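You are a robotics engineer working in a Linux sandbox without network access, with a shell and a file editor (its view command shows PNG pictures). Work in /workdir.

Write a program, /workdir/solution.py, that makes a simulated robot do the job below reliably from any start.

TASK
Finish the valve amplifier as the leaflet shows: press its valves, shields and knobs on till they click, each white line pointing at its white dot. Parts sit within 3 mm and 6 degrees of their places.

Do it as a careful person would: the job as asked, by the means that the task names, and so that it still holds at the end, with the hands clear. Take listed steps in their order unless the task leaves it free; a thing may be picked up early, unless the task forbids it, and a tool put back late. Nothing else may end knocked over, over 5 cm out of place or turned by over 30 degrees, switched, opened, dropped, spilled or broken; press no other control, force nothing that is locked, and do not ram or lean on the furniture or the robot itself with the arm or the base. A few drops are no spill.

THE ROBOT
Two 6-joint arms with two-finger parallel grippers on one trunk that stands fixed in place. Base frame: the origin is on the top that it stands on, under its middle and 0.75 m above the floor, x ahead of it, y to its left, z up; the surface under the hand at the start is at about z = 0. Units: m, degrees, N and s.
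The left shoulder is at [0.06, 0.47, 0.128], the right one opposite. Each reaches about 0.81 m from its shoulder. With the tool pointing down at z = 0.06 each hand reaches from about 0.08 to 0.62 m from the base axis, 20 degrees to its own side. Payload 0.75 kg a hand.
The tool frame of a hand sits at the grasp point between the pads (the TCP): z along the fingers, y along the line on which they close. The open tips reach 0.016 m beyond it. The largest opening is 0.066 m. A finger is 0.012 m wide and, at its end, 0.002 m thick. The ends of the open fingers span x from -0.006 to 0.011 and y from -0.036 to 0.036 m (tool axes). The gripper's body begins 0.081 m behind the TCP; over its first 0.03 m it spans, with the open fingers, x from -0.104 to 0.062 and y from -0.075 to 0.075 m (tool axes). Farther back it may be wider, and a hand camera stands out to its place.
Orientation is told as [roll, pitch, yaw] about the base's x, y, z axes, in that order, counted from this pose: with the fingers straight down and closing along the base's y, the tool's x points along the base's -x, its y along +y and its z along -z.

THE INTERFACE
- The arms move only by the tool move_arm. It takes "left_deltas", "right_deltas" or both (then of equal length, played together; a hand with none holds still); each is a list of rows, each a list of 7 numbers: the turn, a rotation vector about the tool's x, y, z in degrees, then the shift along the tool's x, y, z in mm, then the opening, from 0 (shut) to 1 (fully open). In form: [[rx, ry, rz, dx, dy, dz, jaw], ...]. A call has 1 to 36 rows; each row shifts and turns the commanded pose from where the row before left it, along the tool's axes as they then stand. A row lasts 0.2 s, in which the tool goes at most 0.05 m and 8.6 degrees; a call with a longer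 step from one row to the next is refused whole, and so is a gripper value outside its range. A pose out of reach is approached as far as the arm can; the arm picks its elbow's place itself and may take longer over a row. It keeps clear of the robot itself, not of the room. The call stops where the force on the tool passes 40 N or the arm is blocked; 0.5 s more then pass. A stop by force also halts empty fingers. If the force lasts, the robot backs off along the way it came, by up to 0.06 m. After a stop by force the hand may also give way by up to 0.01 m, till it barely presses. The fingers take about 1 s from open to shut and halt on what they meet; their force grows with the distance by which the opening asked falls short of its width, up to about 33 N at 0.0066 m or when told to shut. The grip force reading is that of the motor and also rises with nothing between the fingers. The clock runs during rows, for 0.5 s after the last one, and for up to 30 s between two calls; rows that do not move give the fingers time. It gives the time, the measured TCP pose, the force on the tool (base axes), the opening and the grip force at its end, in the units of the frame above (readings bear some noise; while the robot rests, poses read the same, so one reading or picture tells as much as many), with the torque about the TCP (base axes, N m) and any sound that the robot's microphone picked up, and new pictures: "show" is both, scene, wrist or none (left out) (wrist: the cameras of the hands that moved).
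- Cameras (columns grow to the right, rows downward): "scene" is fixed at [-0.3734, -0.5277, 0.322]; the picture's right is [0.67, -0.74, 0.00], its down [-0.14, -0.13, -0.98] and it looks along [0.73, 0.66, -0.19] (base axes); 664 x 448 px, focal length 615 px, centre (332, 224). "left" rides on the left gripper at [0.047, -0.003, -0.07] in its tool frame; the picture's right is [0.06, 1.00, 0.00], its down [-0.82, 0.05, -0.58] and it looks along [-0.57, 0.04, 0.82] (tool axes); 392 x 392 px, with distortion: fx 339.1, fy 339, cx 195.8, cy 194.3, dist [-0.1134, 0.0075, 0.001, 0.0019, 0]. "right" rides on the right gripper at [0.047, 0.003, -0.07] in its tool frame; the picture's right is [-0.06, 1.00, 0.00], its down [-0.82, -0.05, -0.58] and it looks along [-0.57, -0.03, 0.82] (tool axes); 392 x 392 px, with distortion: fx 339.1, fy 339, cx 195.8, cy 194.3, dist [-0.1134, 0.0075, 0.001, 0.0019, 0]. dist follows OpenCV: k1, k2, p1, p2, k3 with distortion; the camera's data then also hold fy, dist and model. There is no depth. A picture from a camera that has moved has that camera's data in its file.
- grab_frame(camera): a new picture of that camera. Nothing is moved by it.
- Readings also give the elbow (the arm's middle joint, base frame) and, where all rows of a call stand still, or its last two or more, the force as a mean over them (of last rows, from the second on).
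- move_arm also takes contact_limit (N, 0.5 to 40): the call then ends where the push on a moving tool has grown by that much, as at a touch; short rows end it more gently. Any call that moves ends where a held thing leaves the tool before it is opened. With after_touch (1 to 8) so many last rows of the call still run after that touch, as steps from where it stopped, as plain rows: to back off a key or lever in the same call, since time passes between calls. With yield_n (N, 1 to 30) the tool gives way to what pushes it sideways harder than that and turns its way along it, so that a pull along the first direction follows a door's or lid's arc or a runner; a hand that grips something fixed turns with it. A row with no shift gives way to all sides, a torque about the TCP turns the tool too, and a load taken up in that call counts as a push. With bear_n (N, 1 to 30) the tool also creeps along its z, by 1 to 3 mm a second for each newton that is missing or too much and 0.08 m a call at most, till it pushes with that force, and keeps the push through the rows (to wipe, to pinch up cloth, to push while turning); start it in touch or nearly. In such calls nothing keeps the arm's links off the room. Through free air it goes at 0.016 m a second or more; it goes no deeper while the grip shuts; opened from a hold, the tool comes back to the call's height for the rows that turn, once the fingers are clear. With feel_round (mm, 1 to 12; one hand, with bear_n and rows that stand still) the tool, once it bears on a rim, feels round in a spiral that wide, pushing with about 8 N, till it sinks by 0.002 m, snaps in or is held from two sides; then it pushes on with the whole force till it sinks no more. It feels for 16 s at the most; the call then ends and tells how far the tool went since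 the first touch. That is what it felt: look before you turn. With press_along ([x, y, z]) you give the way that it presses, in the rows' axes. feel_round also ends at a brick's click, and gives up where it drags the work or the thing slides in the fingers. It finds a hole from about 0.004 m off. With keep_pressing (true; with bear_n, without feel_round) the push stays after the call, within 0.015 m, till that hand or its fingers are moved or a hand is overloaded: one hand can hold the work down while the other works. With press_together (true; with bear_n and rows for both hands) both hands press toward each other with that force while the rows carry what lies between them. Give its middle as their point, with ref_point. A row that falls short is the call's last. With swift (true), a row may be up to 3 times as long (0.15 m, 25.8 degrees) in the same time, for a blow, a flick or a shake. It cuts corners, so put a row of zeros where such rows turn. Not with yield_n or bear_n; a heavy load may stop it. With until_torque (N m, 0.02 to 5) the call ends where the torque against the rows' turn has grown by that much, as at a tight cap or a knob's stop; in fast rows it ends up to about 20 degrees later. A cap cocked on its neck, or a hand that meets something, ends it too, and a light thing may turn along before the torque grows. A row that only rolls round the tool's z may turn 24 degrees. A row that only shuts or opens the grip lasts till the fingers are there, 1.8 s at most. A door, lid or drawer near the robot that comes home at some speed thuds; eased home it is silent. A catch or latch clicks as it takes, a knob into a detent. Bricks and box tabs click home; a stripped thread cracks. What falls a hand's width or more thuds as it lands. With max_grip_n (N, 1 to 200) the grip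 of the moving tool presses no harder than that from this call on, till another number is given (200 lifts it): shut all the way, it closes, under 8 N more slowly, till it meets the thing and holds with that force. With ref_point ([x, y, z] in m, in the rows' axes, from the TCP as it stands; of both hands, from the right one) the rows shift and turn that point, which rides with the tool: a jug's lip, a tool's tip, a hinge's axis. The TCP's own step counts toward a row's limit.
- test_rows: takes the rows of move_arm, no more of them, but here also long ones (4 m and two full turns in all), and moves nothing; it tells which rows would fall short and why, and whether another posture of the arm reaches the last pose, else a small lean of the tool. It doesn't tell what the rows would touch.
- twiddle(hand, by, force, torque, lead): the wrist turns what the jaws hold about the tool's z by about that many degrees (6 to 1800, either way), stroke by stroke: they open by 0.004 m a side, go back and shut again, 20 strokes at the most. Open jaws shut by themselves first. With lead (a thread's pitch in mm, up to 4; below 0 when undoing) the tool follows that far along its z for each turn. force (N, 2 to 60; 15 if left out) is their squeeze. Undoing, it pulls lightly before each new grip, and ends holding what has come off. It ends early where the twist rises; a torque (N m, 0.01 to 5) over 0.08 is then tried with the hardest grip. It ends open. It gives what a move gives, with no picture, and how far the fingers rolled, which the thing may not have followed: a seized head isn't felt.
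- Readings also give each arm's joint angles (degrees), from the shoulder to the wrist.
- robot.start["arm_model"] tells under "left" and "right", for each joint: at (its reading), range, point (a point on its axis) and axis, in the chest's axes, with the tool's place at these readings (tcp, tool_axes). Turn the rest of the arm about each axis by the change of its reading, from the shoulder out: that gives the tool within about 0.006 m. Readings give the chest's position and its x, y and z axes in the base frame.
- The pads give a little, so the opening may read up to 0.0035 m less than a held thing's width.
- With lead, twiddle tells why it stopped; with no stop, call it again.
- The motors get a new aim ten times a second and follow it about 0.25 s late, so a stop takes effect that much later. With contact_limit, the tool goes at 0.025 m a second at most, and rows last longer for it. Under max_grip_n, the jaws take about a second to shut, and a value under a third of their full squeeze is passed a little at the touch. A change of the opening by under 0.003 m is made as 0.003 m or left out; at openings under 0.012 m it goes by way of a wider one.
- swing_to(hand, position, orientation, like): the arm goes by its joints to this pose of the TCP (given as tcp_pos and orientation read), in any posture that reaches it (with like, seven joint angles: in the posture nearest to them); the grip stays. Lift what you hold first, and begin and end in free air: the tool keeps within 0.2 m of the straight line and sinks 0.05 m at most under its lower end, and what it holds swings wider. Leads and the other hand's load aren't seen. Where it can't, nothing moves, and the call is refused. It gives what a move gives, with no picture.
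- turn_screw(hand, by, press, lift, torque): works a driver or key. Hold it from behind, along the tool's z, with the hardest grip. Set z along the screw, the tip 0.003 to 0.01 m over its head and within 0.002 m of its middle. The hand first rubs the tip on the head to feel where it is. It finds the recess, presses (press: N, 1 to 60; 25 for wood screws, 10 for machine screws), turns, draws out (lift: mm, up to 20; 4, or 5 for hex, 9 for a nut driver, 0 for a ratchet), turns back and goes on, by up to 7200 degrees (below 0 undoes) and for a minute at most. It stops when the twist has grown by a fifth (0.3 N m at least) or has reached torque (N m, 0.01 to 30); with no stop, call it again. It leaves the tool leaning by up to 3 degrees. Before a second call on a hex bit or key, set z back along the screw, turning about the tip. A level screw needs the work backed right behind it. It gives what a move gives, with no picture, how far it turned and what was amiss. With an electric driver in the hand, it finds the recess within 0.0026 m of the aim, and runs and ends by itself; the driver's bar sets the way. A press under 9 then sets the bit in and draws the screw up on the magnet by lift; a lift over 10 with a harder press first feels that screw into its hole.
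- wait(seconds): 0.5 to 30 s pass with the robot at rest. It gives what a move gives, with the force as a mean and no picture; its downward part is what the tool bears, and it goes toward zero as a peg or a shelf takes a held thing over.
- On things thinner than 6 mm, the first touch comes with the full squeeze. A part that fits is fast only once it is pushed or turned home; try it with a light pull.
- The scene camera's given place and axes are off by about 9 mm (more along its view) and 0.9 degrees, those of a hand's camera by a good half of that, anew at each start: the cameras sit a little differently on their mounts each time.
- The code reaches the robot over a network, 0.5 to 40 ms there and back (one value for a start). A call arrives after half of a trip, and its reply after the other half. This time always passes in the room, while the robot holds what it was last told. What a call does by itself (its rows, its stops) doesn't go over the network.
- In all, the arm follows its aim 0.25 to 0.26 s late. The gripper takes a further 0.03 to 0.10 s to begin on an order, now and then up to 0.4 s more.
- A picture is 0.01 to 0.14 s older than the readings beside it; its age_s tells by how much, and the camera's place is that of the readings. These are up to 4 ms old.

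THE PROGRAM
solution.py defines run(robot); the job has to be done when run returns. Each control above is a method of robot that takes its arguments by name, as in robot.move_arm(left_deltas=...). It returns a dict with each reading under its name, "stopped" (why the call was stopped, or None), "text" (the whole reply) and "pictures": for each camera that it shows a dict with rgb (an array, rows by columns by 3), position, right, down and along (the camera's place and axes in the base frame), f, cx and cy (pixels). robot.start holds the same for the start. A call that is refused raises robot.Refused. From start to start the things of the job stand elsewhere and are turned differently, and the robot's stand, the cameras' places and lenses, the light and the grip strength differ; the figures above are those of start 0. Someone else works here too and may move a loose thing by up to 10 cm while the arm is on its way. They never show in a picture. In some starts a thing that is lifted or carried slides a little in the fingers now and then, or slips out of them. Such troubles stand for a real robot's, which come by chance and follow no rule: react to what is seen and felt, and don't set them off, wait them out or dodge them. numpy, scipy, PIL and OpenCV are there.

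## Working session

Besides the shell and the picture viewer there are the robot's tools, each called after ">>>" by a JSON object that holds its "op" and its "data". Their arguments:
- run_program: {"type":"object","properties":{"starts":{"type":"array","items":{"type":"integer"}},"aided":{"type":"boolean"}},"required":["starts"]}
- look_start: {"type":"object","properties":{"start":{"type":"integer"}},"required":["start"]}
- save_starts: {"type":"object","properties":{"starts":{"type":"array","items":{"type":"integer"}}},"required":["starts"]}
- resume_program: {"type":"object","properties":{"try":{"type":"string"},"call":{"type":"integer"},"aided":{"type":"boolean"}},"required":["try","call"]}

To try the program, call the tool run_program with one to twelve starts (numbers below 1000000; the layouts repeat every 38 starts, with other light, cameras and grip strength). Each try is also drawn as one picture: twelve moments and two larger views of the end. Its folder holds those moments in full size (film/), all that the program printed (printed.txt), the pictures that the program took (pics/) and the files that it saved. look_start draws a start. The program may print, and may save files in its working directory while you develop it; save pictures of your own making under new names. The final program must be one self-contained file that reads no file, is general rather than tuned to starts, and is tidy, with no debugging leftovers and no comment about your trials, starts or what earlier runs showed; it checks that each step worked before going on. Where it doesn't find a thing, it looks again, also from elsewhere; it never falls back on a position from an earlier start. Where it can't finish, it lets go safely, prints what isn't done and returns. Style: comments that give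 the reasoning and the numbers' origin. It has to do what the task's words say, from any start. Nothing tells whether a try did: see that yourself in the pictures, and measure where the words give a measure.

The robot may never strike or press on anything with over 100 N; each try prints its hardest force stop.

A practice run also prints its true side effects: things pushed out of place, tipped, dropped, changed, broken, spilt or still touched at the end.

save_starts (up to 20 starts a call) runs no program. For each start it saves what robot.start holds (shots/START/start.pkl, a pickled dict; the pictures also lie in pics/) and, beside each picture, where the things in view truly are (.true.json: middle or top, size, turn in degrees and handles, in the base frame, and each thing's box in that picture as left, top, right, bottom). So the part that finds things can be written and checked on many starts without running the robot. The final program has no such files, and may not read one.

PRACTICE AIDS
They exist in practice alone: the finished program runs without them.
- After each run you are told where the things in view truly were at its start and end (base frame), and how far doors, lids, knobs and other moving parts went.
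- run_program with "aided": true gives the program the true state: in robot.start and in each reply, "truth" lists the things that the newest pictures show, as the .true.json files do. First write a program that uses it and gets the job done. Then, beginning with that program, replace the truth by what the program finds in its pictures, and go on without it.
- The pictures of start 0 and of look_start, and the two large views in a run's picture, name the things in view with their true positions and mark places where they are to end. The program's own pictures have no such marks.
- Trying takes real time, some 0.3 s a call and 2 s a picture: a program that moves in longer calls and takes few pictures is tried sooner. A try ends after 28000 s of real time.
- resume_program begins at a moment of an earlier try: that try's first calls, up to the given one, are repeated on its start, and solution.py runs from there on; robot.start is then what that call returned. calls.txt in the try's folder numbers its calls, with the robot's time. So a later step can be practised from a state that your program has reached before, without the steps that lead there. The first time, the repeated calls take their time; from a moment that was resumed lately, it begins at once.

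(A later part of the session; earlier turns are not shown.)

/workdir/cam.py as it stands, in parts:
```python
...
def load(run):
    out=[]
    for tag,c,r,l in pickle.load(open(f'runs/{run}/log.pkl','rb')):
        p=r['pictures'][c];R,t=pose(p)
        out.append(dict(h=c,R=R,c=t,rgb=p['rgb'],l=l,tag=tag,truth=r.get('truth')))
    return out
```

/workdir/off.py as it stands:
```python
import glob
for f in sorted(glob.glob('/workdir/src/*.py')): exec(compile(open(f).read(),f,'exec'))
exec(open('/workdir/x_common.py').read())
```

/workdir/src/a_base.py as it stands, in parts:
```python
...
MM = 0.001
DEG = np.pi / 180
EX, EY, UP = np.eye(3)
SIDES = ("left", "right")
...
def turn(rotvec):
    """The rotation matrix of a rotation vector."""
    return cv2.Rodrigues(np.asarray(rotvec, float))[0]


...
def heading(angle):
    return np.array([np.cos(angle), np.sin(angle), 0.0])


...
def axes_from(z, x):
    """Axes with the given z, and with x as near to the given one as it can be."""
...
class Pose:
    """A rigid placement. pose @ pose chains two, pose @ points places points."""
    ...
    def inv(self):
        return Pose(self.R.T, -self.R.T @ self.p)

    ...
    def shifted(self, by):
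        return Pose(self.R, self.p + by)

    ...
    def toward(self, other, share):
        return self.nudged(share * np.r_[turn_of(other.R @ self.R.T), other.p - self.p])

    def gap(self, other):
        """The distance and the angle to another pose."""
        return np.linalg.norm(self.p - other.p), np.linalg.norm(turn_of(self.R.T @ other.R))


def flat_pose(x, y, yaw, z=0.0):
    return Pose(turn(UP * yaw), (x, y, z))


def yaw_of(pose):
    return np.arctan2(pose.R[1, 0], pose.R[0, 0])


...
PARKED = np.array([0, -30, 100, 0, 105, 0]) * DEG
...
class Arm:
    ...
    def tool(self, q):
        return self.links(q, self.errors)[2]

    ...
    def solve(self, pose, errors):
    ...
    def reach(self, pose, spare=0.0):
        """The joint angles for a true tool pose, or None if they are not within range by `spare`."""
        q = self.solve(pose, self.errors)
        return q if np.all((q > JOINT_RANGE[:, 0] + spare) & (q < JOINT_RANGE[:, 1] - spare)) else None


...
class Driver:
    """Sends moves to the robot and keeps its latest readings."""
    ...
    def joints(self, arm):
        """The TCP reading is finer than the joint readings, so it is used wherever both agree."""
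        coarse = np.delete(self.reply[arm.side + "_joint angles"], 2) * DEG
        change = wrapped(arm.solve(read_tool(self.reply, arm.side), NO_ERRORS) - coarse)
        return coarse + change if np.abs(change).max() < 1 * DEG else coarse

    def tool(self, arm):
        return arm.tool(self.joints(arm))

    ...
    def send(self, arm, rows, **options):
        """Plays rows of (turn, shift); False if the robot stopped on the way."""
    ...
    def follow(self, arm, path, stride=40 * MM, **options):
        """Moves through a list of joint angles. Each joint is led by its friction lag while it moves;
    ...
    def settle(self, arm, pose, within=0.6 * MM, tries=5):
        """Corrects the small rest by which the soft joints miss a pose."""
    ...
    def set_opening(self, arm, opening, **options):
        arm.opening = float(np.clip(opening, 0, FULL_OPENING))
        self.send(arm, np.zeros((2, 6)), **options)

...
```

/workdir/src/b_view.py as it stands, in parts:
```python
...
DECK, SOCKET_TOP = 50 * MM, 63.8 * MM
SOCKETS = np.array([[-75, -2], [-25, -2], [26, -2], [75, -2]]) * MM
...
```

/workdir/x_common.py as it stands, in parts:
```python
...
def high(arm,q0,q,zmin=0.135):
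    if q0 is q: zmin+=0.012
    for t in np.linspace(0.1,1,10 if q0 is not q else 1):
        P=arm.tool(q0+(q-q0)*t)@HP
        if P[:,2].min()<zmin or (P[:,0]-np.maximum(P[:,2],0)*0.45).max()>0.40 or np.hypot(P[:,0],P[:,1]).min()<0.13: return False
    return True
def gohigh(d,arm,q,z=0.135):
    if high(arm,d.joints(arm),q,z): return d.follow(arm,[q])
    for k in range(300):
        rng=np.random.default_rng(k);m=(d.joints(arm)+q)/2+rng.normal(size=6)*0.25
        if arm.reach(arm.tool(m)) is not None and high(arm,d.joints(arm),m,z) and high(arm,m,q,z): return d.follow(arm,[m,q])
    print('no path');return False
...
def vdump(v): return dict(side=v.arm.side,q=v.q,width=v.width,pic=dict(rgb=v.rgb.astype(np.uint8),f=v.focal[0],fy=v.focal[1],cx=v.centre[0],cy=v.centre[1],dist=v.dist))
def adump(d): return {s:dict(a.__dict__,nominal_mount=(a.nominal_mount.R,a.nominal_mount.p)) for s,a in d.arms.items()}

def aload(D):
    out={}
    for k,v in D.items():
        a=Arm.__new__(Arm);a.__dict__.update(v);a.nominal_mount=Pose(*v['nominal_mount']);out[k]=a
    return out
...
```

>>> {"op": "run_program", "data": {"starts": [4,1]}}

```text
start 4: the program ran to its end; ended at 325 s after 135 calls; force stops 0; side effects: none; picture: runs/012_start4/film.png
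truly, at the start (base frame, m): valve amplifier middle [0.306, 0.058, 0.051], turned -19.0 degrees; short valve middle [0.26, 0.296, 0.045], turned -90.0 degrees; short valve middle [0.26, 0.234, 0.045], turned -90.0 degrees; tall valve middle [0.33, 0.296, 0.058], turned -90.0 degrees; tall valve middle [0.33, 0.234, 0.058], turned -90.0 degrees; valve shield middle [0.361, -0.161, 0.046], turned -94.0 degrees; valve shield middle [0.356, -0.229, 0.046], turned -94.0 degrees; pointer knob middle [0.237, -0.163, 0.017], turned 163.0 degrees; pointer knob middle [0.297, -0.191, 0.017], turned -94.0 degrees; pointer knob middle [0.205, -0.204, 0.011], turned 89.0 degrees; knob board middle [0.309, -0.192, 0.004], turned -94.0 degrees; valve board middle [0.295, 0.265, 0.012], turned -90.0 degrees; amplifier leaflet middle [0.595, 0.032, 0.133], turned -85.0 degrees; red plug middle [0.262, -0.291, 0.007], turned 90.0 degrees; red patch lead middle [0.392, -0.312, 0.003]; red plug middle [0.262, -0.333, 0.007], turned 90.0 degrees
truly, at the end (base frame, m): valve amplifier middle [0.306, 0.058, 0.051], turned -19.0 degrees; short valve middle [0.26, 0.296, 0.045], turned -90.0 degrees; short valve middle [0.26, 0.234, 0.045], turned -90.0 degrees; tall valve middle [0.33, 0.296, 0.058], turned -90.0 degrees; tall valve middle [0.33, 0.234, 0.058], turned -90.0 degrees; valve shield middle [0.361, -0.161, 0.046], turned -94.0 degrees; valve shield middle [0.356, -0.229, 0.046], turned -94.0 degrees; pointer knob middle [0.237, -0.163, 0.017], turned 163.0 degrees; pointer knob middle [0.297, -0.191, 0.017], turned -94.0 degrees; pointer knob middle [0.205, -0.204, 0.011], turned 89.0 degrees; synthesizer tune knob middle [0.358, -0.496, 0.064], turned to 135.0 degrees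 (shut 0.0, open 270.0); synthesizer speed knob middle [0.358, -0.552, 0.064], turned to 135.0 degrees (shut 0.0, open 270.0); synthesizer decay knob middle [0.358, -0.608, 0.064], turned to 135.0 degrees (shut 0.0, open 270.0); patch synthesizer middle [0.302, -0.58, 0.029], turned -90.0 degrees; green plug middle [0.262, -0.416, 0.007], turned 90.0 degrees; green plug middle [0.262, -0.374, 0.007], turned 90.0 degrees
truly, parts that move: synthesizer tune knob turns from 0 (shut) to 270 (open) degrees: 135 at the start, 135 to 135 on the way, 135 at the end; synthesizer speed knob turns from 0 (shut) to 270 (open) degrees: 135 at the start, 135 to 135 on the way, 135 at the end; synthesizer decay knob turns from 0 (shut) to 270 (open) degrees: 135 at the start, 135 to 135 on the way, 135 at the end
amp [ 0.3103  0.0517 -0.003 ]
cal 18 0.3530474324660152 1.0932918387281072 [0.3    0.0588 0.    ] -19.127548944910206
left [-0.5 -0.4  0.2  1.3  1.5 -0.1] [ 0.1  1.5 -0.6] [-0.2  0.4 -0.2 -0.2  0. ] [-1.3 -0.  -0.8]
right [-0.2 -0.   0.1  1.1  1.2  1.7] [-0.1 -1.5  0.9] [ 0.   0.  -0.2  0.3  0.1] [ 2.3 -4.6  5.6]
cpu 9.646810347

start 1: the program ran to its end; ended at 336 s after 130 calls; force stops 0; side effects: none; picture: runs/012_start1/film.png
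truly, at the start (base frame, m): valve amplifier middle [0.305, 0.05, 0.051], turned -90.0 degrees; short valve middle [0.218, 0.381, 0.015], turned 97.0 degrees; short valve middle [0.279, 0.187, 0.015], turned -82.0 degrees; tall valve middle [0.33, 0.296, 0.058], turned -90.0 degrees; tall valve middle [0.345, 0.18, 0.049], turned 75.0 degrees; valve shield middle [0.373, -0.128, 0.026], turned 3.0 degrees; valve shield middle [0.319, -0.218, 0.027], turned 65.0 degrees; pointer knob middle [0.232, -0.122, 0.017], turned -92.0 degrees; pointer knob middle [0.285, -0.084, 0.011], turned 177.0 degrees; pointer knob middle [0.207, -0.188, 0.017], turned -43.0 degrees; knob board middle [0.286, -0.163, 0.004], turned -92.0 degrees; valve board middle [0.295, 0.265, 0.012], turned -90.0 degrees; red plug middle [0.262, -0.291, 0.007], turned 90.0 degrees; amplifier leaflet middle [0.574, 0.167, 0.133], turned -87.0 degrees; red patch lead middle [0.391, -0.312, 0.003]; red plug middle [0.262, -0.333, 0.007], turned 90.0 degrees
truly, at the end (base frame, m): valve amplifier middle [0.305, 0.05, 0.051], turned -90.0 degrees; short valve middle [0.218, 0.381, 0.015], turned 97.0 degrees; short valve middle [0.279, 0.187, 0.015], turned -82.0 degrees; tall valve middle [0.33, 0.296, 0.058], turned -90.0 degrees; tall valve middle [0.345, 0.18, 0.049], turned 75.0 degrees; valve shield middle [0.373, -0.128, 0.026], turned 3.0 degrees; valve shield middle [0.319, -0.218, 0.027], turned 65.0 degrees; pointer knob middle [0.232, -0.122, 0.017], turned -92.0 degrees; pointer knob middle [0.285, -0.084, 0.011], turned 177.0 degrees; pointer knob middle [0.207, -0.188, 0.017], turned -43.0 degrees; synthesizer tune knob middle [0.358, -0.496, 0.064], turned to 135.0 degrees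 (shut 0.0, open 270.0); synthesizer speed knob middle [0.358, -0.552, 0.064], turned to 135.0 degrees (shut 0.0, open 270.0); synthesizer decay knob middle [0.358, -0.608, 0.064], turned to 135.0 degrees (shut 0.0, open 270.0); patch synthesizer middle [0.302, -0.58, 0.029], turned -90.0 degrees; orange t-shirt middle [0.385, 0.519, 0.034], its own corners (two of the hem, then the upper outer ends) [[0.464, 0.523, 0.001], [0.394, 0.511, 0.001], [0.331, 0.614, 0.001], [0.438, 0.457, 0.001]], the middle of its top edge [0.304, 0.531, 0.01], 17% lying open; green plug middle [0.262, -0.416, 0.007], turned 90.0 degrees
truly, parts that move: synthesizer tune knob turns from 0 (shut) to 270 (open) degrees: 135 at the start, 135 to 135 on the way, 135 at the end; synthesizer speed knob turns from 0 (shut) to 270 (open) degrees: 135 at the start, 135 to 135 on the way, 135 at the end; synthesizer decay knob turns from 0 (shut) to 270 (open) degrees: 135 at the start, 135 to 135 on the way, 135 at the end
amp [0.299  0.0438 0.0049]
cal 18 0.38201078441180764 0.9945832956498629 [0.3109 0.0533 0.    ] -89.8080781908584
left [ 0.7 -0.  -0.2 -3.5 -0.8  1.2] [-0.2 -0.7 -0.5] [ 0.2  0.1  0.4  0.4 -0.1] [ 6.4 -0.8 -0.1]
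right [-0.2  0.1  0.1  1.4 -2.4 -0.4] [0.2 0.7 0.7] [ 0.1  0.1  0.2  0.3 -0.1] [0.4 6.9 8.6]
cpu 9.984117529
```

```bash
cd /workdir && python3 - <<'E'
exec(open('off.py').read())
D=pickle.load(open('runs/012_start4/cal.pkl','rb'));arms=aload(D['arms'])
V=D['V'];print(len(V),[v['tag'][:2] for v in V])
ims=[v['pic']['rgb'].copy() for v in V]
for i,im in enumerate(ims): cv2.putText(im,str(i),(5,20),0,0.7,(255,255,0),2)
while len(ims)%6: ims.append(ims[0]*0)
rows=[np.hstack(ims[i:i+6]) for i in range(0,len(ims),6)]
cv2.imwrite('v/a.png',np.vstack(rows[:3])[...,::-1]);cv2.imwrite('v/b.png',np.vstack(rows[3:])[...,::-1])
E
```

```text
40 [('left', 0), ('left', 0), ('left', 0), ('left', 0), ('left', 0), ('left', 0), ('left', 0), ('left', 0), ('left', 1), ('left', 1), ('left', 1), ('left', 1), ('left', 1), ('left', 1), ('left', 1), ('left', 1), ('right', 0), ('right', 0), ('right', 0), ('right', 0), ('right', 0), ('right', 0), ('right', 0), ('right', 0), ('right', 1), ('right', 1), ('right', 1), ('right', 1), ('right', 1), ('right', 1), ('right', 1), ('right', 1), ('right', 2), ('right', 2), ('right', 2), ('right', 2), ('right', 2), ('right', 2), ('right', 2), ('right', 2)]
```

View /workdir/v/a.png

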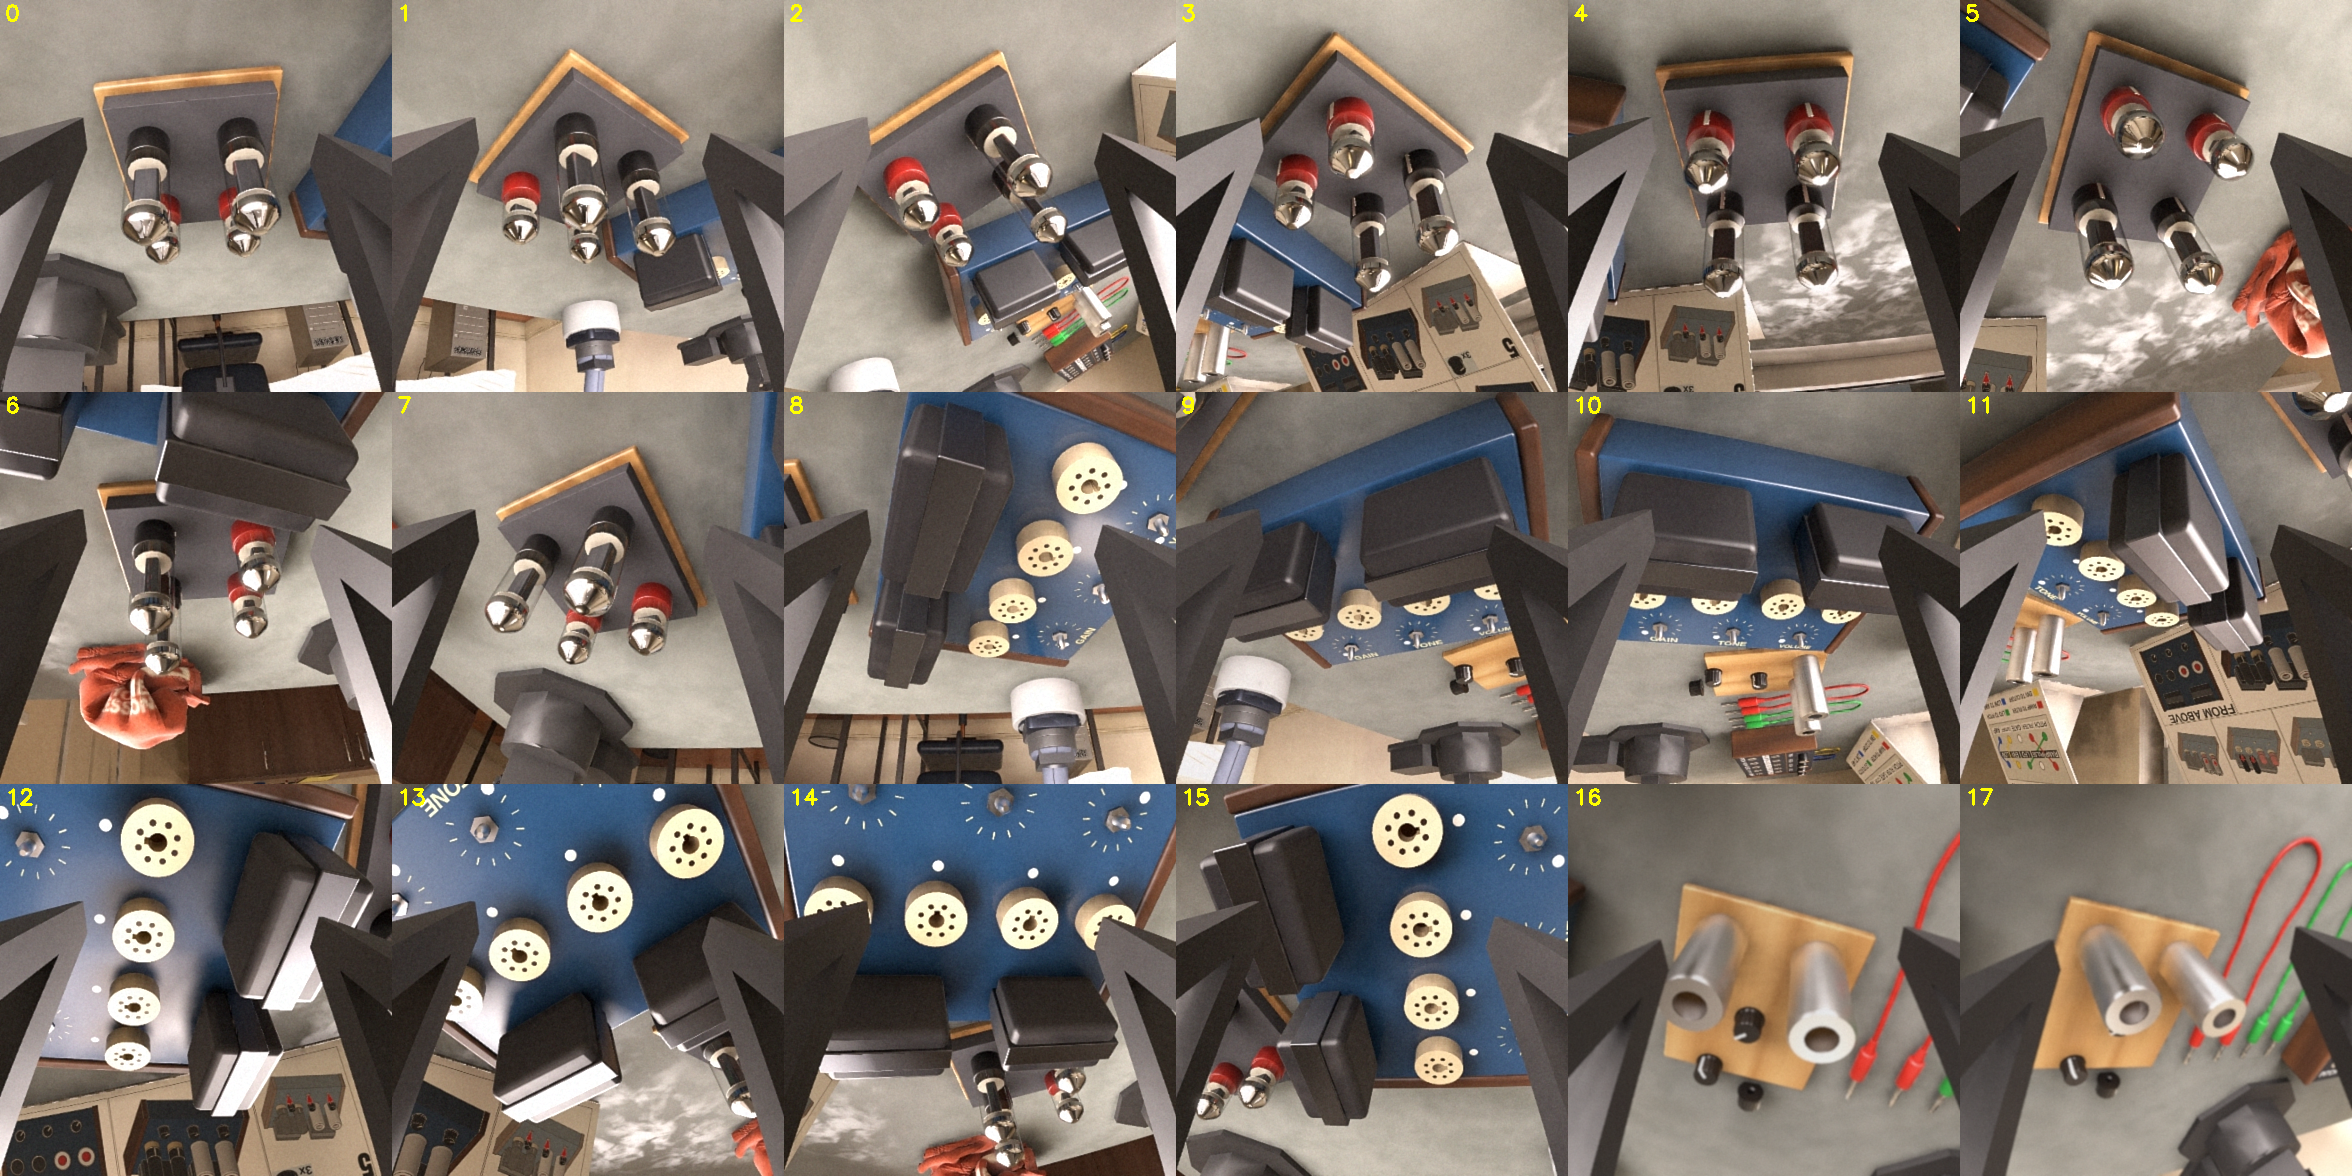

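View /workdir/v/b.png

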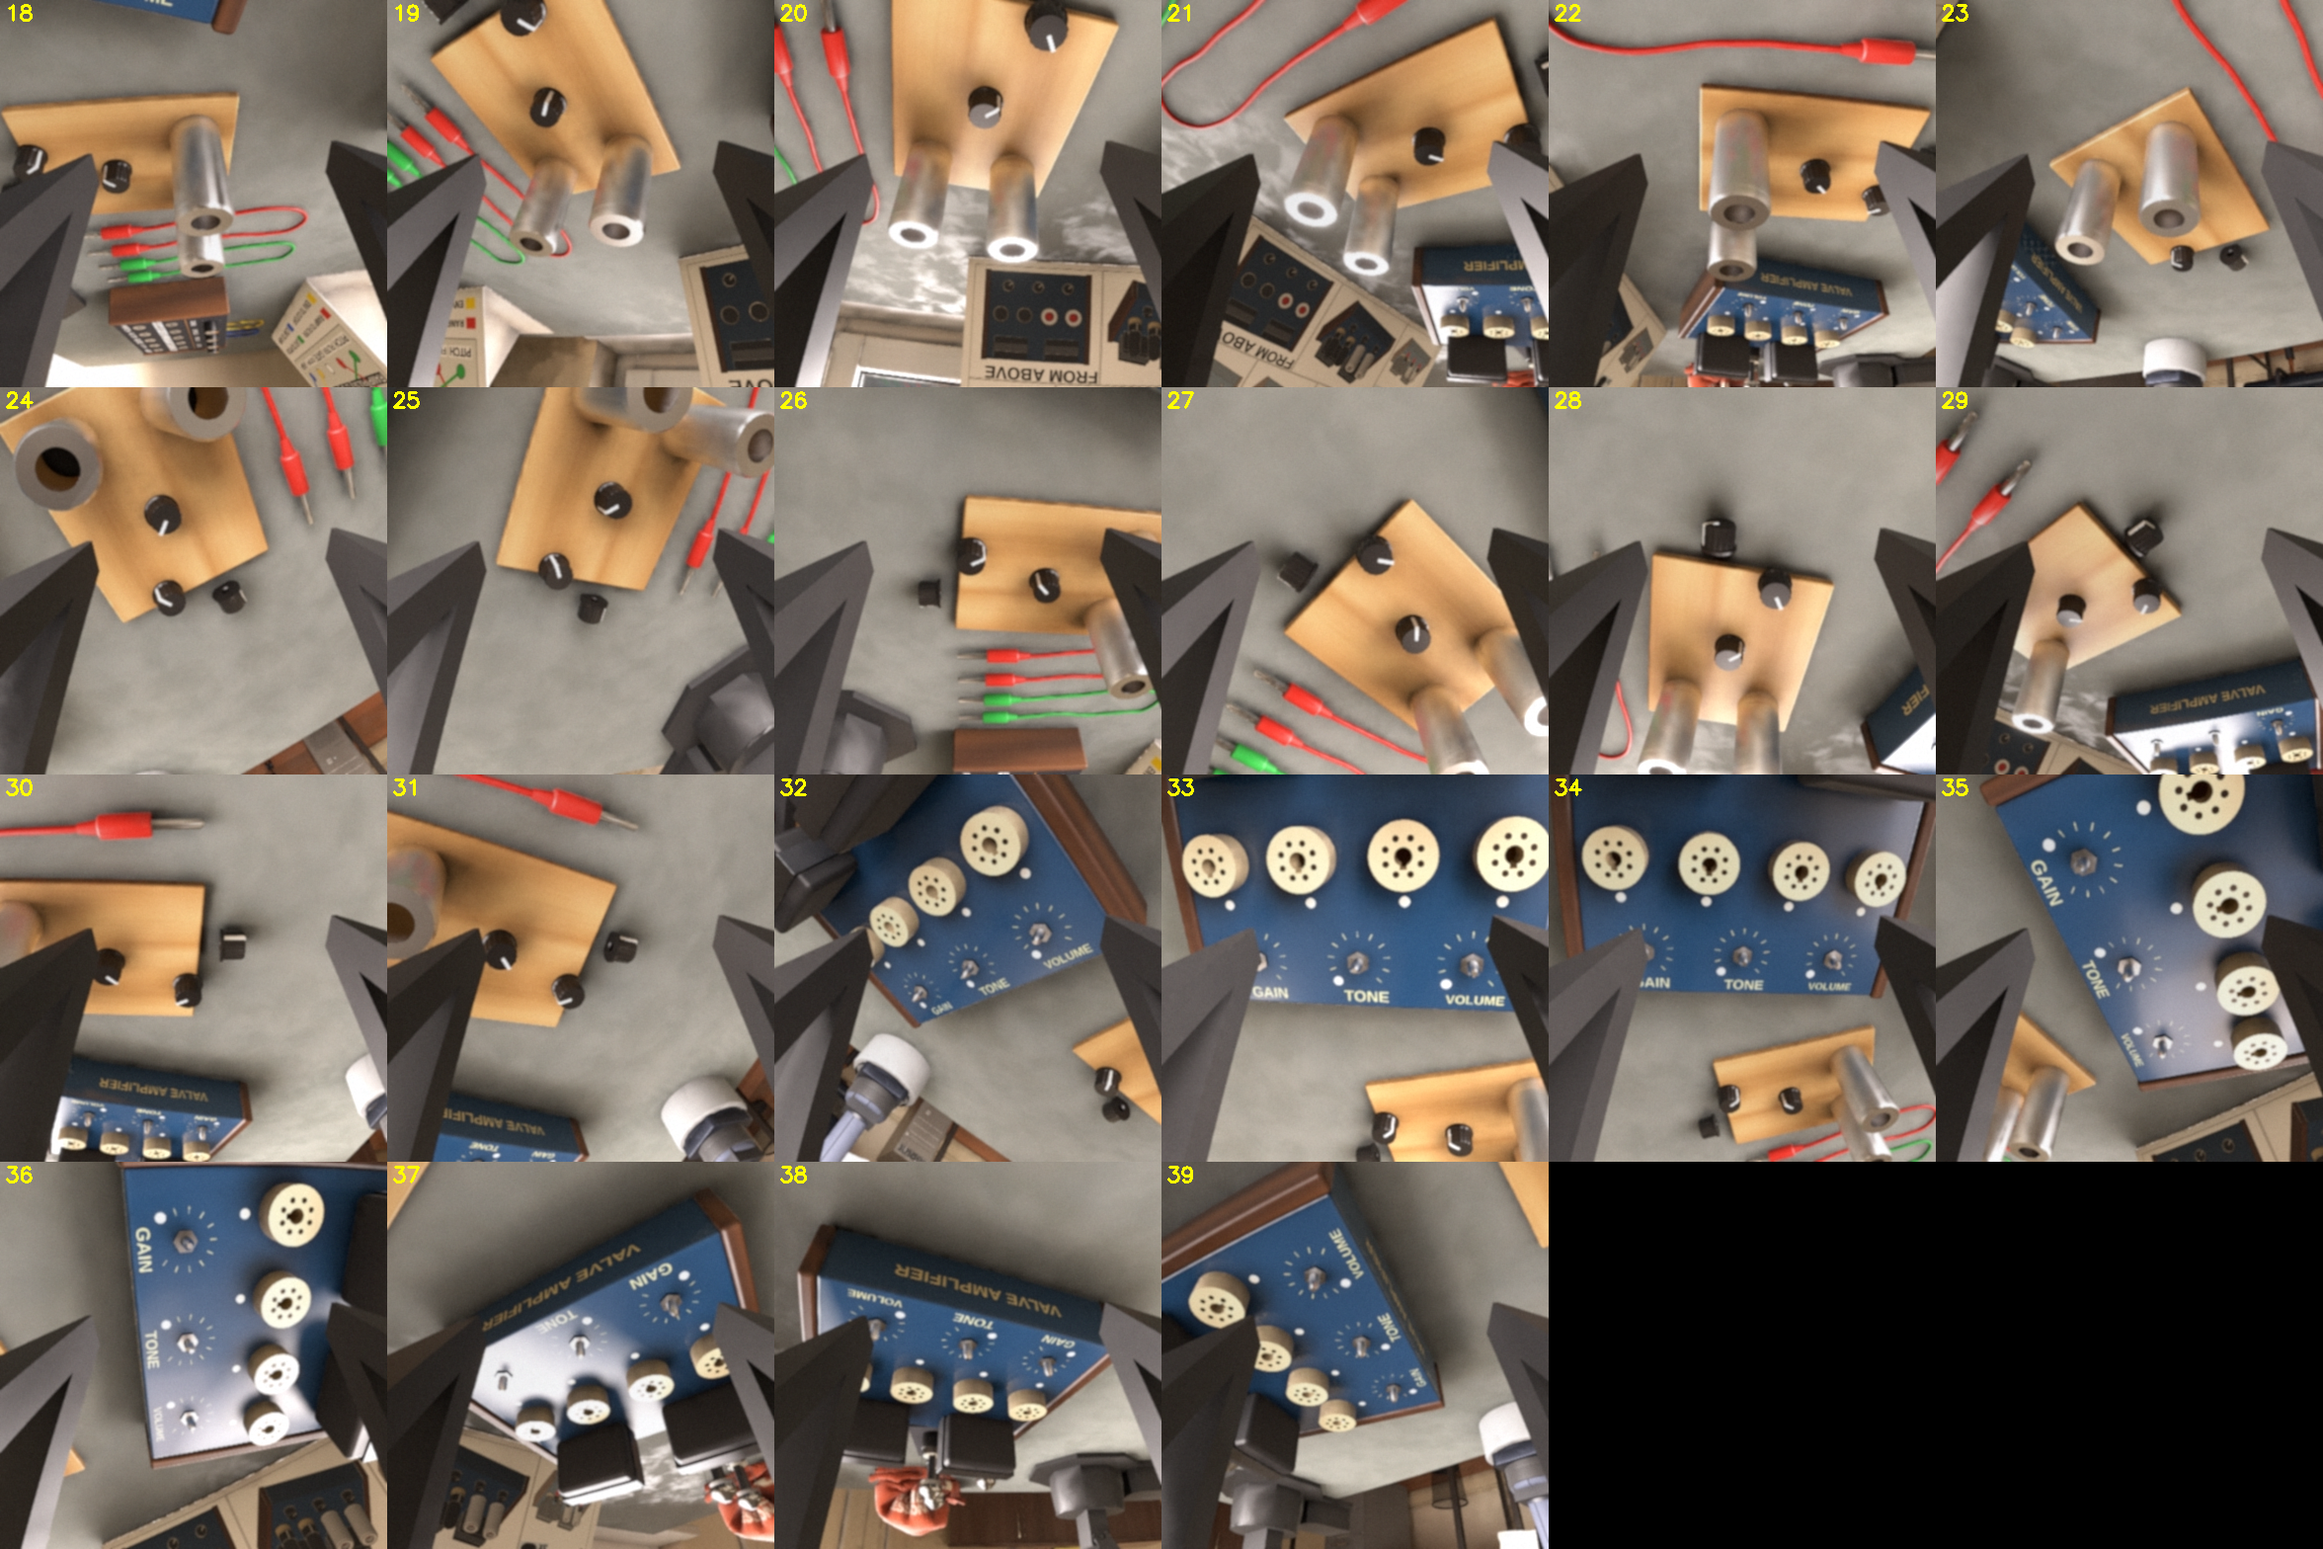

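```bash
cd /workdir && cat >> x_common.py <<'E'
def use_cal(d,f):
    D=pickle.load(open(f,'rb'))
    for s,a in aload(D['arms']).items(): d.arms[s]=a
    return Pose(*D['amp'])
def down(p,h): return Pose(axes_from(-UP,heading(h)),p)
def line(d,arm,T,**o):
    A=d.tool(arm);n=int(A.gap(T)[0]/0.02)+1
    return d.follow(arm,[arm.solve(A.toward(T,k/n),arm.errors) for k in range(1,n+1)],**o)
def st(d,arm,tag,T=None):
    r=d.reply;s=arm.side;t=d.tool(arm)
    print(tag,'p',(t.p/MM).round(1),'err',None if T is None else ((t.p-T.p)/MM).round(1),'F',r[s+'_ft_force'],'w',r[s+'_width'],'g',r[s+'_grip_force'],'stop',r['stopped'])
def say(d): print('   TEXT',[l for l in d.reply['text'].split('\n') if not l.startswith(('left_','right_','chest','clock','pictures'))],[k for k in d.reply if not k.startswith(('left_','right_','chest','clock','pictures','text','stopped','truth'))])
def tru(d,name):
    for t in d.reply.get('truth',[]):
        if name in t['name']: print('   T',t['name'],t['centre'],t['yaw'],t['tilt'])
E
cat > e8.py <<'E'
def run(robot):
    d=Driver(robot);amp=use_cal(d,'/workdir/runs/012_start4/cal.pkl');V=[]
    G=amp@flat_pose(0.306,0.058,-19*DEG).inv()
    for a in d.arms.values(): d.follow(a,[PARKED])
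    arm=d.arms['left']
    def look(tag): V.append(dict(vdump(d.look(arm)),tag=tag));tru(d,'short valve')
    p=G@np.array([0.26,0.234,0.050]);T=down(p,np.pi)
    gohigh(d,arm,arm.reach(T.shifted(UP*0.11)));arm.opening=0.046
    line(d,arm,T.shifted(UP*0.05));d.settle(arm,T.shifted(UP*0.05));look('pre')
    line(d,arm,T);d.settle(arm,T);st(d,arm,'at',T);look('at')
    d.set_opening(arm,0);st(d,arm,'shut',T);say(d);look('shut')
    line(d,arm,T.shifted(UP*0.11));st(d,arm,'up');say(d);look('up')
    # spigot end is 40 mm below TCP
    s=amp@np.r_[SOCKETS[0],SOCKET_TOP];T=down(s+UP*0.044,yaw_of(amp)-np.pi/2)
    d.follow(arm,[arm.reach(T.shifted(UP*0.05))]);look('over');line(d,arm,T);d.settle(arm,T);st(d,arm,'above',T);look('above')
    d.send(arm,np.zeros((5,6)),bear_n=15,feel_round=4);st(d,arm,'felt',T);say(d);look('felt')
    d.send(arm,np.zeros((10,6)),bear_n=25);st(d,arm,'press',T);say(d);look('press')
    d.set_opening(arm,0.04);st(d,arm,'open',T);say(d);line(d,arm,T.shifted(UP*0.05));look('end')
    pickle.dump(dict(arms=adump(d),amp=(amp.R,amp.p),V=V),open('log.pkl','wb'))
E
cat src/a_base.py src/b_view.py x_common.py e8.py > solution.py
```

```text
(no output)
```

>>> {"op": "run_program", "data": {"starts": [4], "aided": true}}

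```text
start 4: the program ran to its end; ended at 72 s after 37 calls; force stops 0; side effects: none; picture: runs/013_start4/film.png
truly, at the start (base frame, m): valve amplifier middle [0.306, 0.058, 0.051], turned -19.0 degrees; short valve middle [0.26, 0.296, 0.045], turned -90.0 degrees; short valve middle [0.26, 0.234, 0.045], turned -90.0 degrees; tall valve middle [0.33, 0.296, 0.058], turned -90.0 degrees; tall valve middle [0.33, 0.234, 0.058], turned -90.0 degrees; valve shield middle [0.361, -0.161, 0.046], turned -94.0 degrees; valve shield middle [0.356, -0.229, 0.046], turned -94.0 degrees; pointer knob middle [0.237, -0.163, 0.017], turned 163.0 degrees; pointer knob middle [0.297, -0.191, 0.017], turned -94.0 degrees; pointer knob middle [0.205, -0.204, 0.011], turned 89.0 degrees; knob board middle [0.309, -0.192, 0.004], turned -94.0 degrees; valve board middle [0.295, 0.265, 0.012], turned -90.0 degrees; amplifier leaflet middle [0.595, 0.032, 0.133], turned -85.0 degrees; red plug middle [0.262, -0.291, 0.007], turned 90.0 degrees; red patch lead middle [0.392, -0.312, 0.003]; red plug middle [0.262, -0.333, 0.007], turned 90.0 degrees
truly, at the end (base frame, m): valve amplifier middle [0.306, 0.058, 0.051], turned -19.0 degrees; short valve middle [0.259, 0.297, 0.045], turned -90.0 degrees; short valve middle [0.235, 0.081, 0.087], turned -15.0 degrees; tall valve middle [0.329, 0.296, 0.058], turned -90.0 degrees; tall valve middle [0.329, 0.234, 0.058], turned -90.0 degrees; valve shield middle [0.361, -0.161, 0.046], turned -94.0 degrees; valve shield middle [0.356, -0.229, 0.046], turned -94.0 degrees; pointer knob middle [0.237, -0.163, 0.017], turned 163.0 degrees; pointer knob middle [0.297, -0.191, 0.017], turned -94.0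 degrees; pointer knob middle [0.205, -0.204, 0.011], turned 89.0 degrees; valve board middle [0.294, 0.266, 0.012], turned -90.0 degrees; synthesizer tune knob middle [0.358, -0.496, 0.064], turned to 135.0 degrees (shut 0.0, open 270.0); synthesizer speed knob middle [0.358, -0.552, 0.064], turned to 135.0 degrees (shut 0.0, open 270.0); synthesizer decay knob middle [0.358, -0.608, 0.064], turned to 135.0 degrees (shut 0.0, open 270.0); patch synthesizer middle [0.302, -0.58, 0.029], turned -90.0 degrees; green plug middle [0.262, -0.416, 0.007], turned 90.0 degrees
truly, parts that move: synthesizer tune knob turns from 0 (shut) to 270 (open) degrees: 135 at the start, 135 to 135 on the way, 135 at the end; synthesizer speed knob turns from 0 (shut) to 270 (open) degrees: 135 at the start, 135 to 135 on the way, 135 at the end; synthesizer decay knob turns from 0 (shut) to 270 (open) degrees: 135 at the start, 135 to 135 on the way, 135 at the end
   T short valve [0.26, 0.296, 0.045] -90.0 0
   T short valve [0.26, 0.234, 0.045] -90.0 0
at p [254.6 234.3  49.6] err [ 0.2 -0.6 -0.4] F [-0.3, -0.3, 0.4] w 0.0461 g 0.0 stop None
   T short valve [0.26, 0.296, 0.045] -90.0 0
   T short valve [0.26, 0.234, 0.045] -90.0 0
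shut p [254.5 234.6  49.6] err [ 0.1 -0.3 -0.4] F [-0.2, -0.8, 0.0] w 0.0278 g 31.9 stop None
   TEXT ["left joints allow a turn about the tool's z of: [220.0, -120.0]"] ["left joints allow a turn about the tool's z of"]
   T short valve [0.26, 0.296, 0.045] -90.0 0
   T short valve [0.26, 0.234, 0.045] -90.0 0
up p [252.7 236.2 157.3] err None F [1.1, -1.8, -0.6] w 0.0278 g 31.8 stop None
   TEXT ["left joints allow a turn about the tool's z of: [220.0, -120.0]"] ["left joints allow a turn about the tool's z of"]
   T short valve [0.259, 0.297, 0.045] -90.0 0
   T short valve [0.258, 0.236, 0.152] -90.0 1
   T short valve [0.259, 0.297, 0.045] -90.0 0
   T short valve [0.234, 0.08, 0.151] -19.0 0
above p [228.4  82.  106.3] err [-0.1  0.5 -1.5] F [3.0, -6.0, 0.1] w 0.0278 g 32.2 stop None
   T short valve [0.259, 0.297, 0.045] -90.0 0
   T short valve [0.234, 0.081, 0.101] -19.0 0
felt p [229.7  83.1  91.9] err [  1.2   1.6 -15.9] F [-4.5, -2.5, 8.6] w 0.0278 g 31.9 stop None
   TEXT ["left joints allow a turn about the tool's z of: [310.0, -40.0]", 'the left tool went since the first touch: [0.001, 0.0009, 0.0]'] ["left joints allow a turn about the tool's z of", 'the left tool went since the first touch']
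   T short valve [0.259, 0.297, 0.045] -90.0 0
   T short valve [0.235, 0.082, 0.087] -20.0 1
press p [228.9  83.   90.6] err [  0.4   1.5 -17.2] F [-9.3, 4.3, 27.8] w 0.0278 g 31.7 stop None
   TEXT ["left joints allow a turn about the tool's z of: [310.0, -40.0]", 'heard: snap'] ["left joints allow a turn about the tool's z of", 'heard']
   T short valve [0.259, 0.297, 0.045] -90.0 0
   T short valve [0.234, 0.081, 0.086] -20.0 0
open p [235.9  86.1  79.7] err [  7.4   4.7 -28.1] F [-2.7, -1.4, 9.5] w 0.0406 g 1.9 stop None
   TEXT ["left joints allow a turn about the tool's z of: [310.0, -40.0]"] ["left joints allow a turn about the tool's z of"]
   T short valve [0.259, 0.297, 0.045] -90.0 0
   T short valve [0.235, 0.081, 0.087] -15.0 0
```

```bash
cd /workdir && cat > show.py <<'E'
import sys,pickle,cv2,numpy as np
D=pickle.load(open(sys.argv[1],'rb'));V=D['V'];cols=int(sys.argv[2]);sc=float(sys.argv[3])
if len(sys.argv)>4: V=[V[int(i)] for i in sys.argv[4:]]
ims=[cv2.resize(v['pic']['rgb'],None,fx=sc,fy=sc,interpolation=cv2.INTER_AREA if sc<1 else cv2.INTER_CUBIC) for v in V]
for v,im in zip(V,ims): cv2.putText(im,str(v.get('tag','')),(5,15),0,0.5,(255,255,0),1)
while len(ims)%cols: ims.append(ims[0]*0)
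cv2.imwrite('v/a.png',np.vstack([np.hstack(ims[i:i+cols]) for i in range(0,len(ims),cols)])[...,::-1])
E
python3 show.py runs/013_start4/log.pkl 4 1 0 1 2 3 4 5 7 8; cat runs/013_start4/calls.txt | cut -c1-150
```

```text
1 2.8 s move_arm
2 6.5 s move_arm
3 9.2 s move_arm
4 10.9 s move_arm
5 12.2 s move_arm
6 13.6 s move_arm
7 14.9 s move_arm
8 16.2 s move_arm
9 17.5 s move_arm
10 18.2 s move_arm
11 19.9 s move_arm
12 21.3 s move_arm
13 22.7 s move_arm
14 24.0 s move_arm
15 25.3 s move_arm
16 26.6 s move_arm
17 27.3 s move_arm
18 28.7 s move_arm
19 29.4 s move_arm
20 31.7 s move_arm
21 32.4 s move_arm
22 35.9 s move_arm
23 36.6 s move_arm
24 38.3 s move_arm
25 39.6 s move_arm
26 40.9 s move_arm
27 42.2 s move_arm
28 43.6 s move_arm
29 44.9 s move_arm
30 45.6 s move_arm
31 64.1 s move_arm
32 64.8 s move_arm
33 67.4 s move_arm
34 68.1 s move_arm
35 69.2 s move_arm
36 71.1 s move_arm
37 71.8 s move_arm
```

View /workdir/v/a.png

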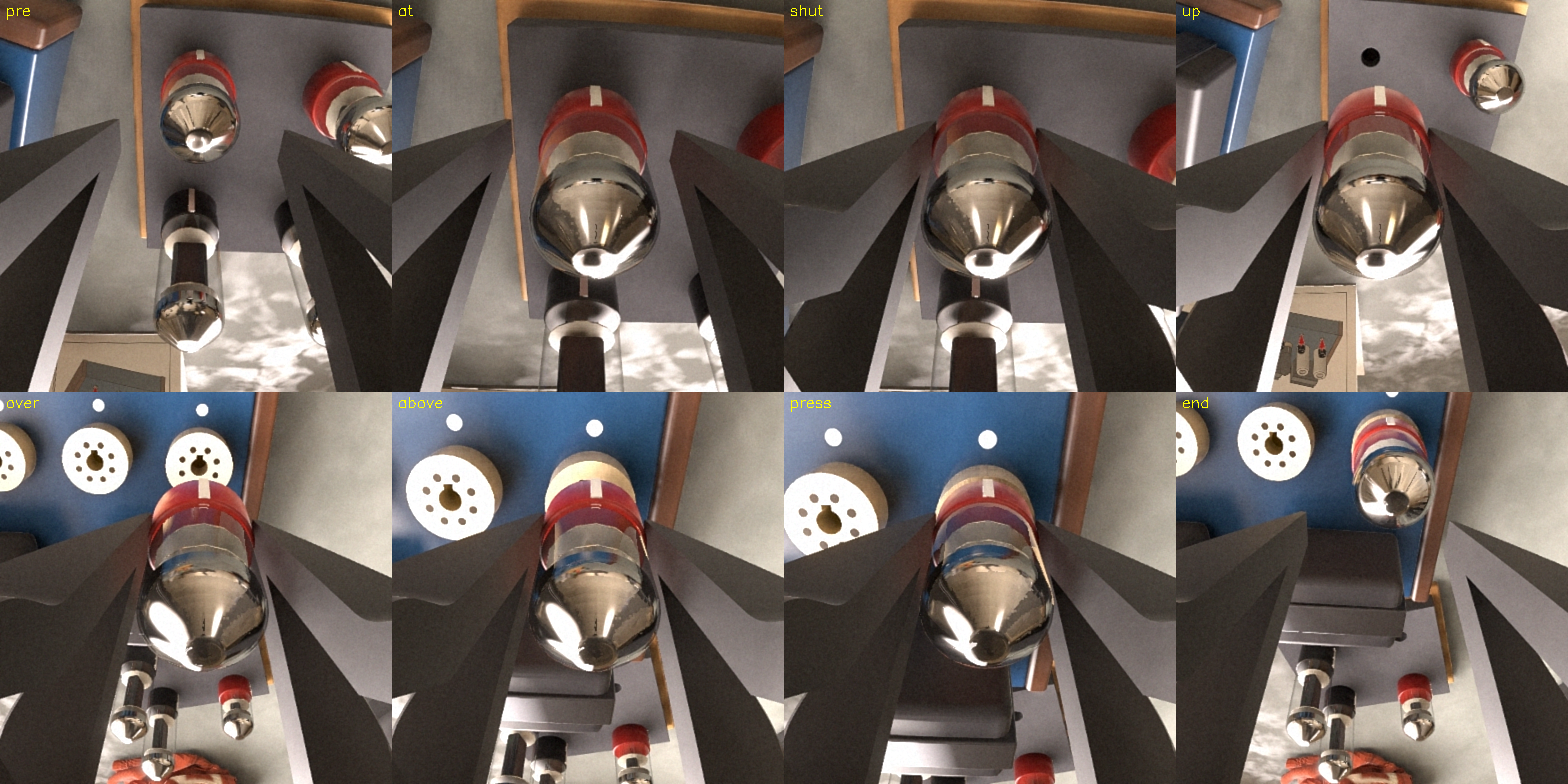

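```bash
cd /workdir
cat > e9.py <<'E'
def run(robot):
    d=Driver(robot);rng=np.random.default_rng(0);L=[];C={s:Pose() for s in SIDES};send=d.send
    def send2(arm,rows,**o):
        for r in rows: C[arm.side]=C[arm.side]@Pose(turn(np.array(r[:3])*DEG),np.array(r[3:])*MM)
        return send(arm,rows,**o)
    d.send=send2
    def log(arm,tag):
        d.send(arm,np.zeros((4,6)));r=d.reply;s=arm.side
        L.append(dict(side=s,tag=tag,q=d.joints(arm),C=(C[s].R,C[s].p),r={k:v for k,v in r.items() if k.startswith(s)}))
    for a in d.arms.values(): log(a,'start')
    for a in d.arms.values(): d.follow(a,[PARKED]);log(a,'big')
    print(d.reply['text'])
    for arm in d.arms.values():
        s=1 if arm.side=='left' else -1;n=0
        while n<25:
            T=Pose(turn(rng.normal(size=3)*[.5,.5,1])@np.diag([-1.,1,-1]),[rng.uniform(.15,.4),s*rng.uniform(-.08,.45),rng.uniform(.15,.25)])
            q=arm.reach(T,3*DEG)
            if q is None or q[2]<22*DEG or abs(q[3])>2 or not high(arm,q,q): continue
            if not gohigh(d,arm,q): print('fail',d.reply['text'][-300:]);continue
            n+=1;log(arm,'big')
            d.follow(arm,[q+rng.choice([-1,1],6)*1.2*DEG]);log(arm,'small')
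        gohigh(d,arm,PARKED)
    pickle.dump(dict(L=L,arms=adump(d)),open('log.pkl','wb'))
E
cat src/a_base.py src/b_view.py x_common.py e9.py > solution.py
```

```text
(no output)
```

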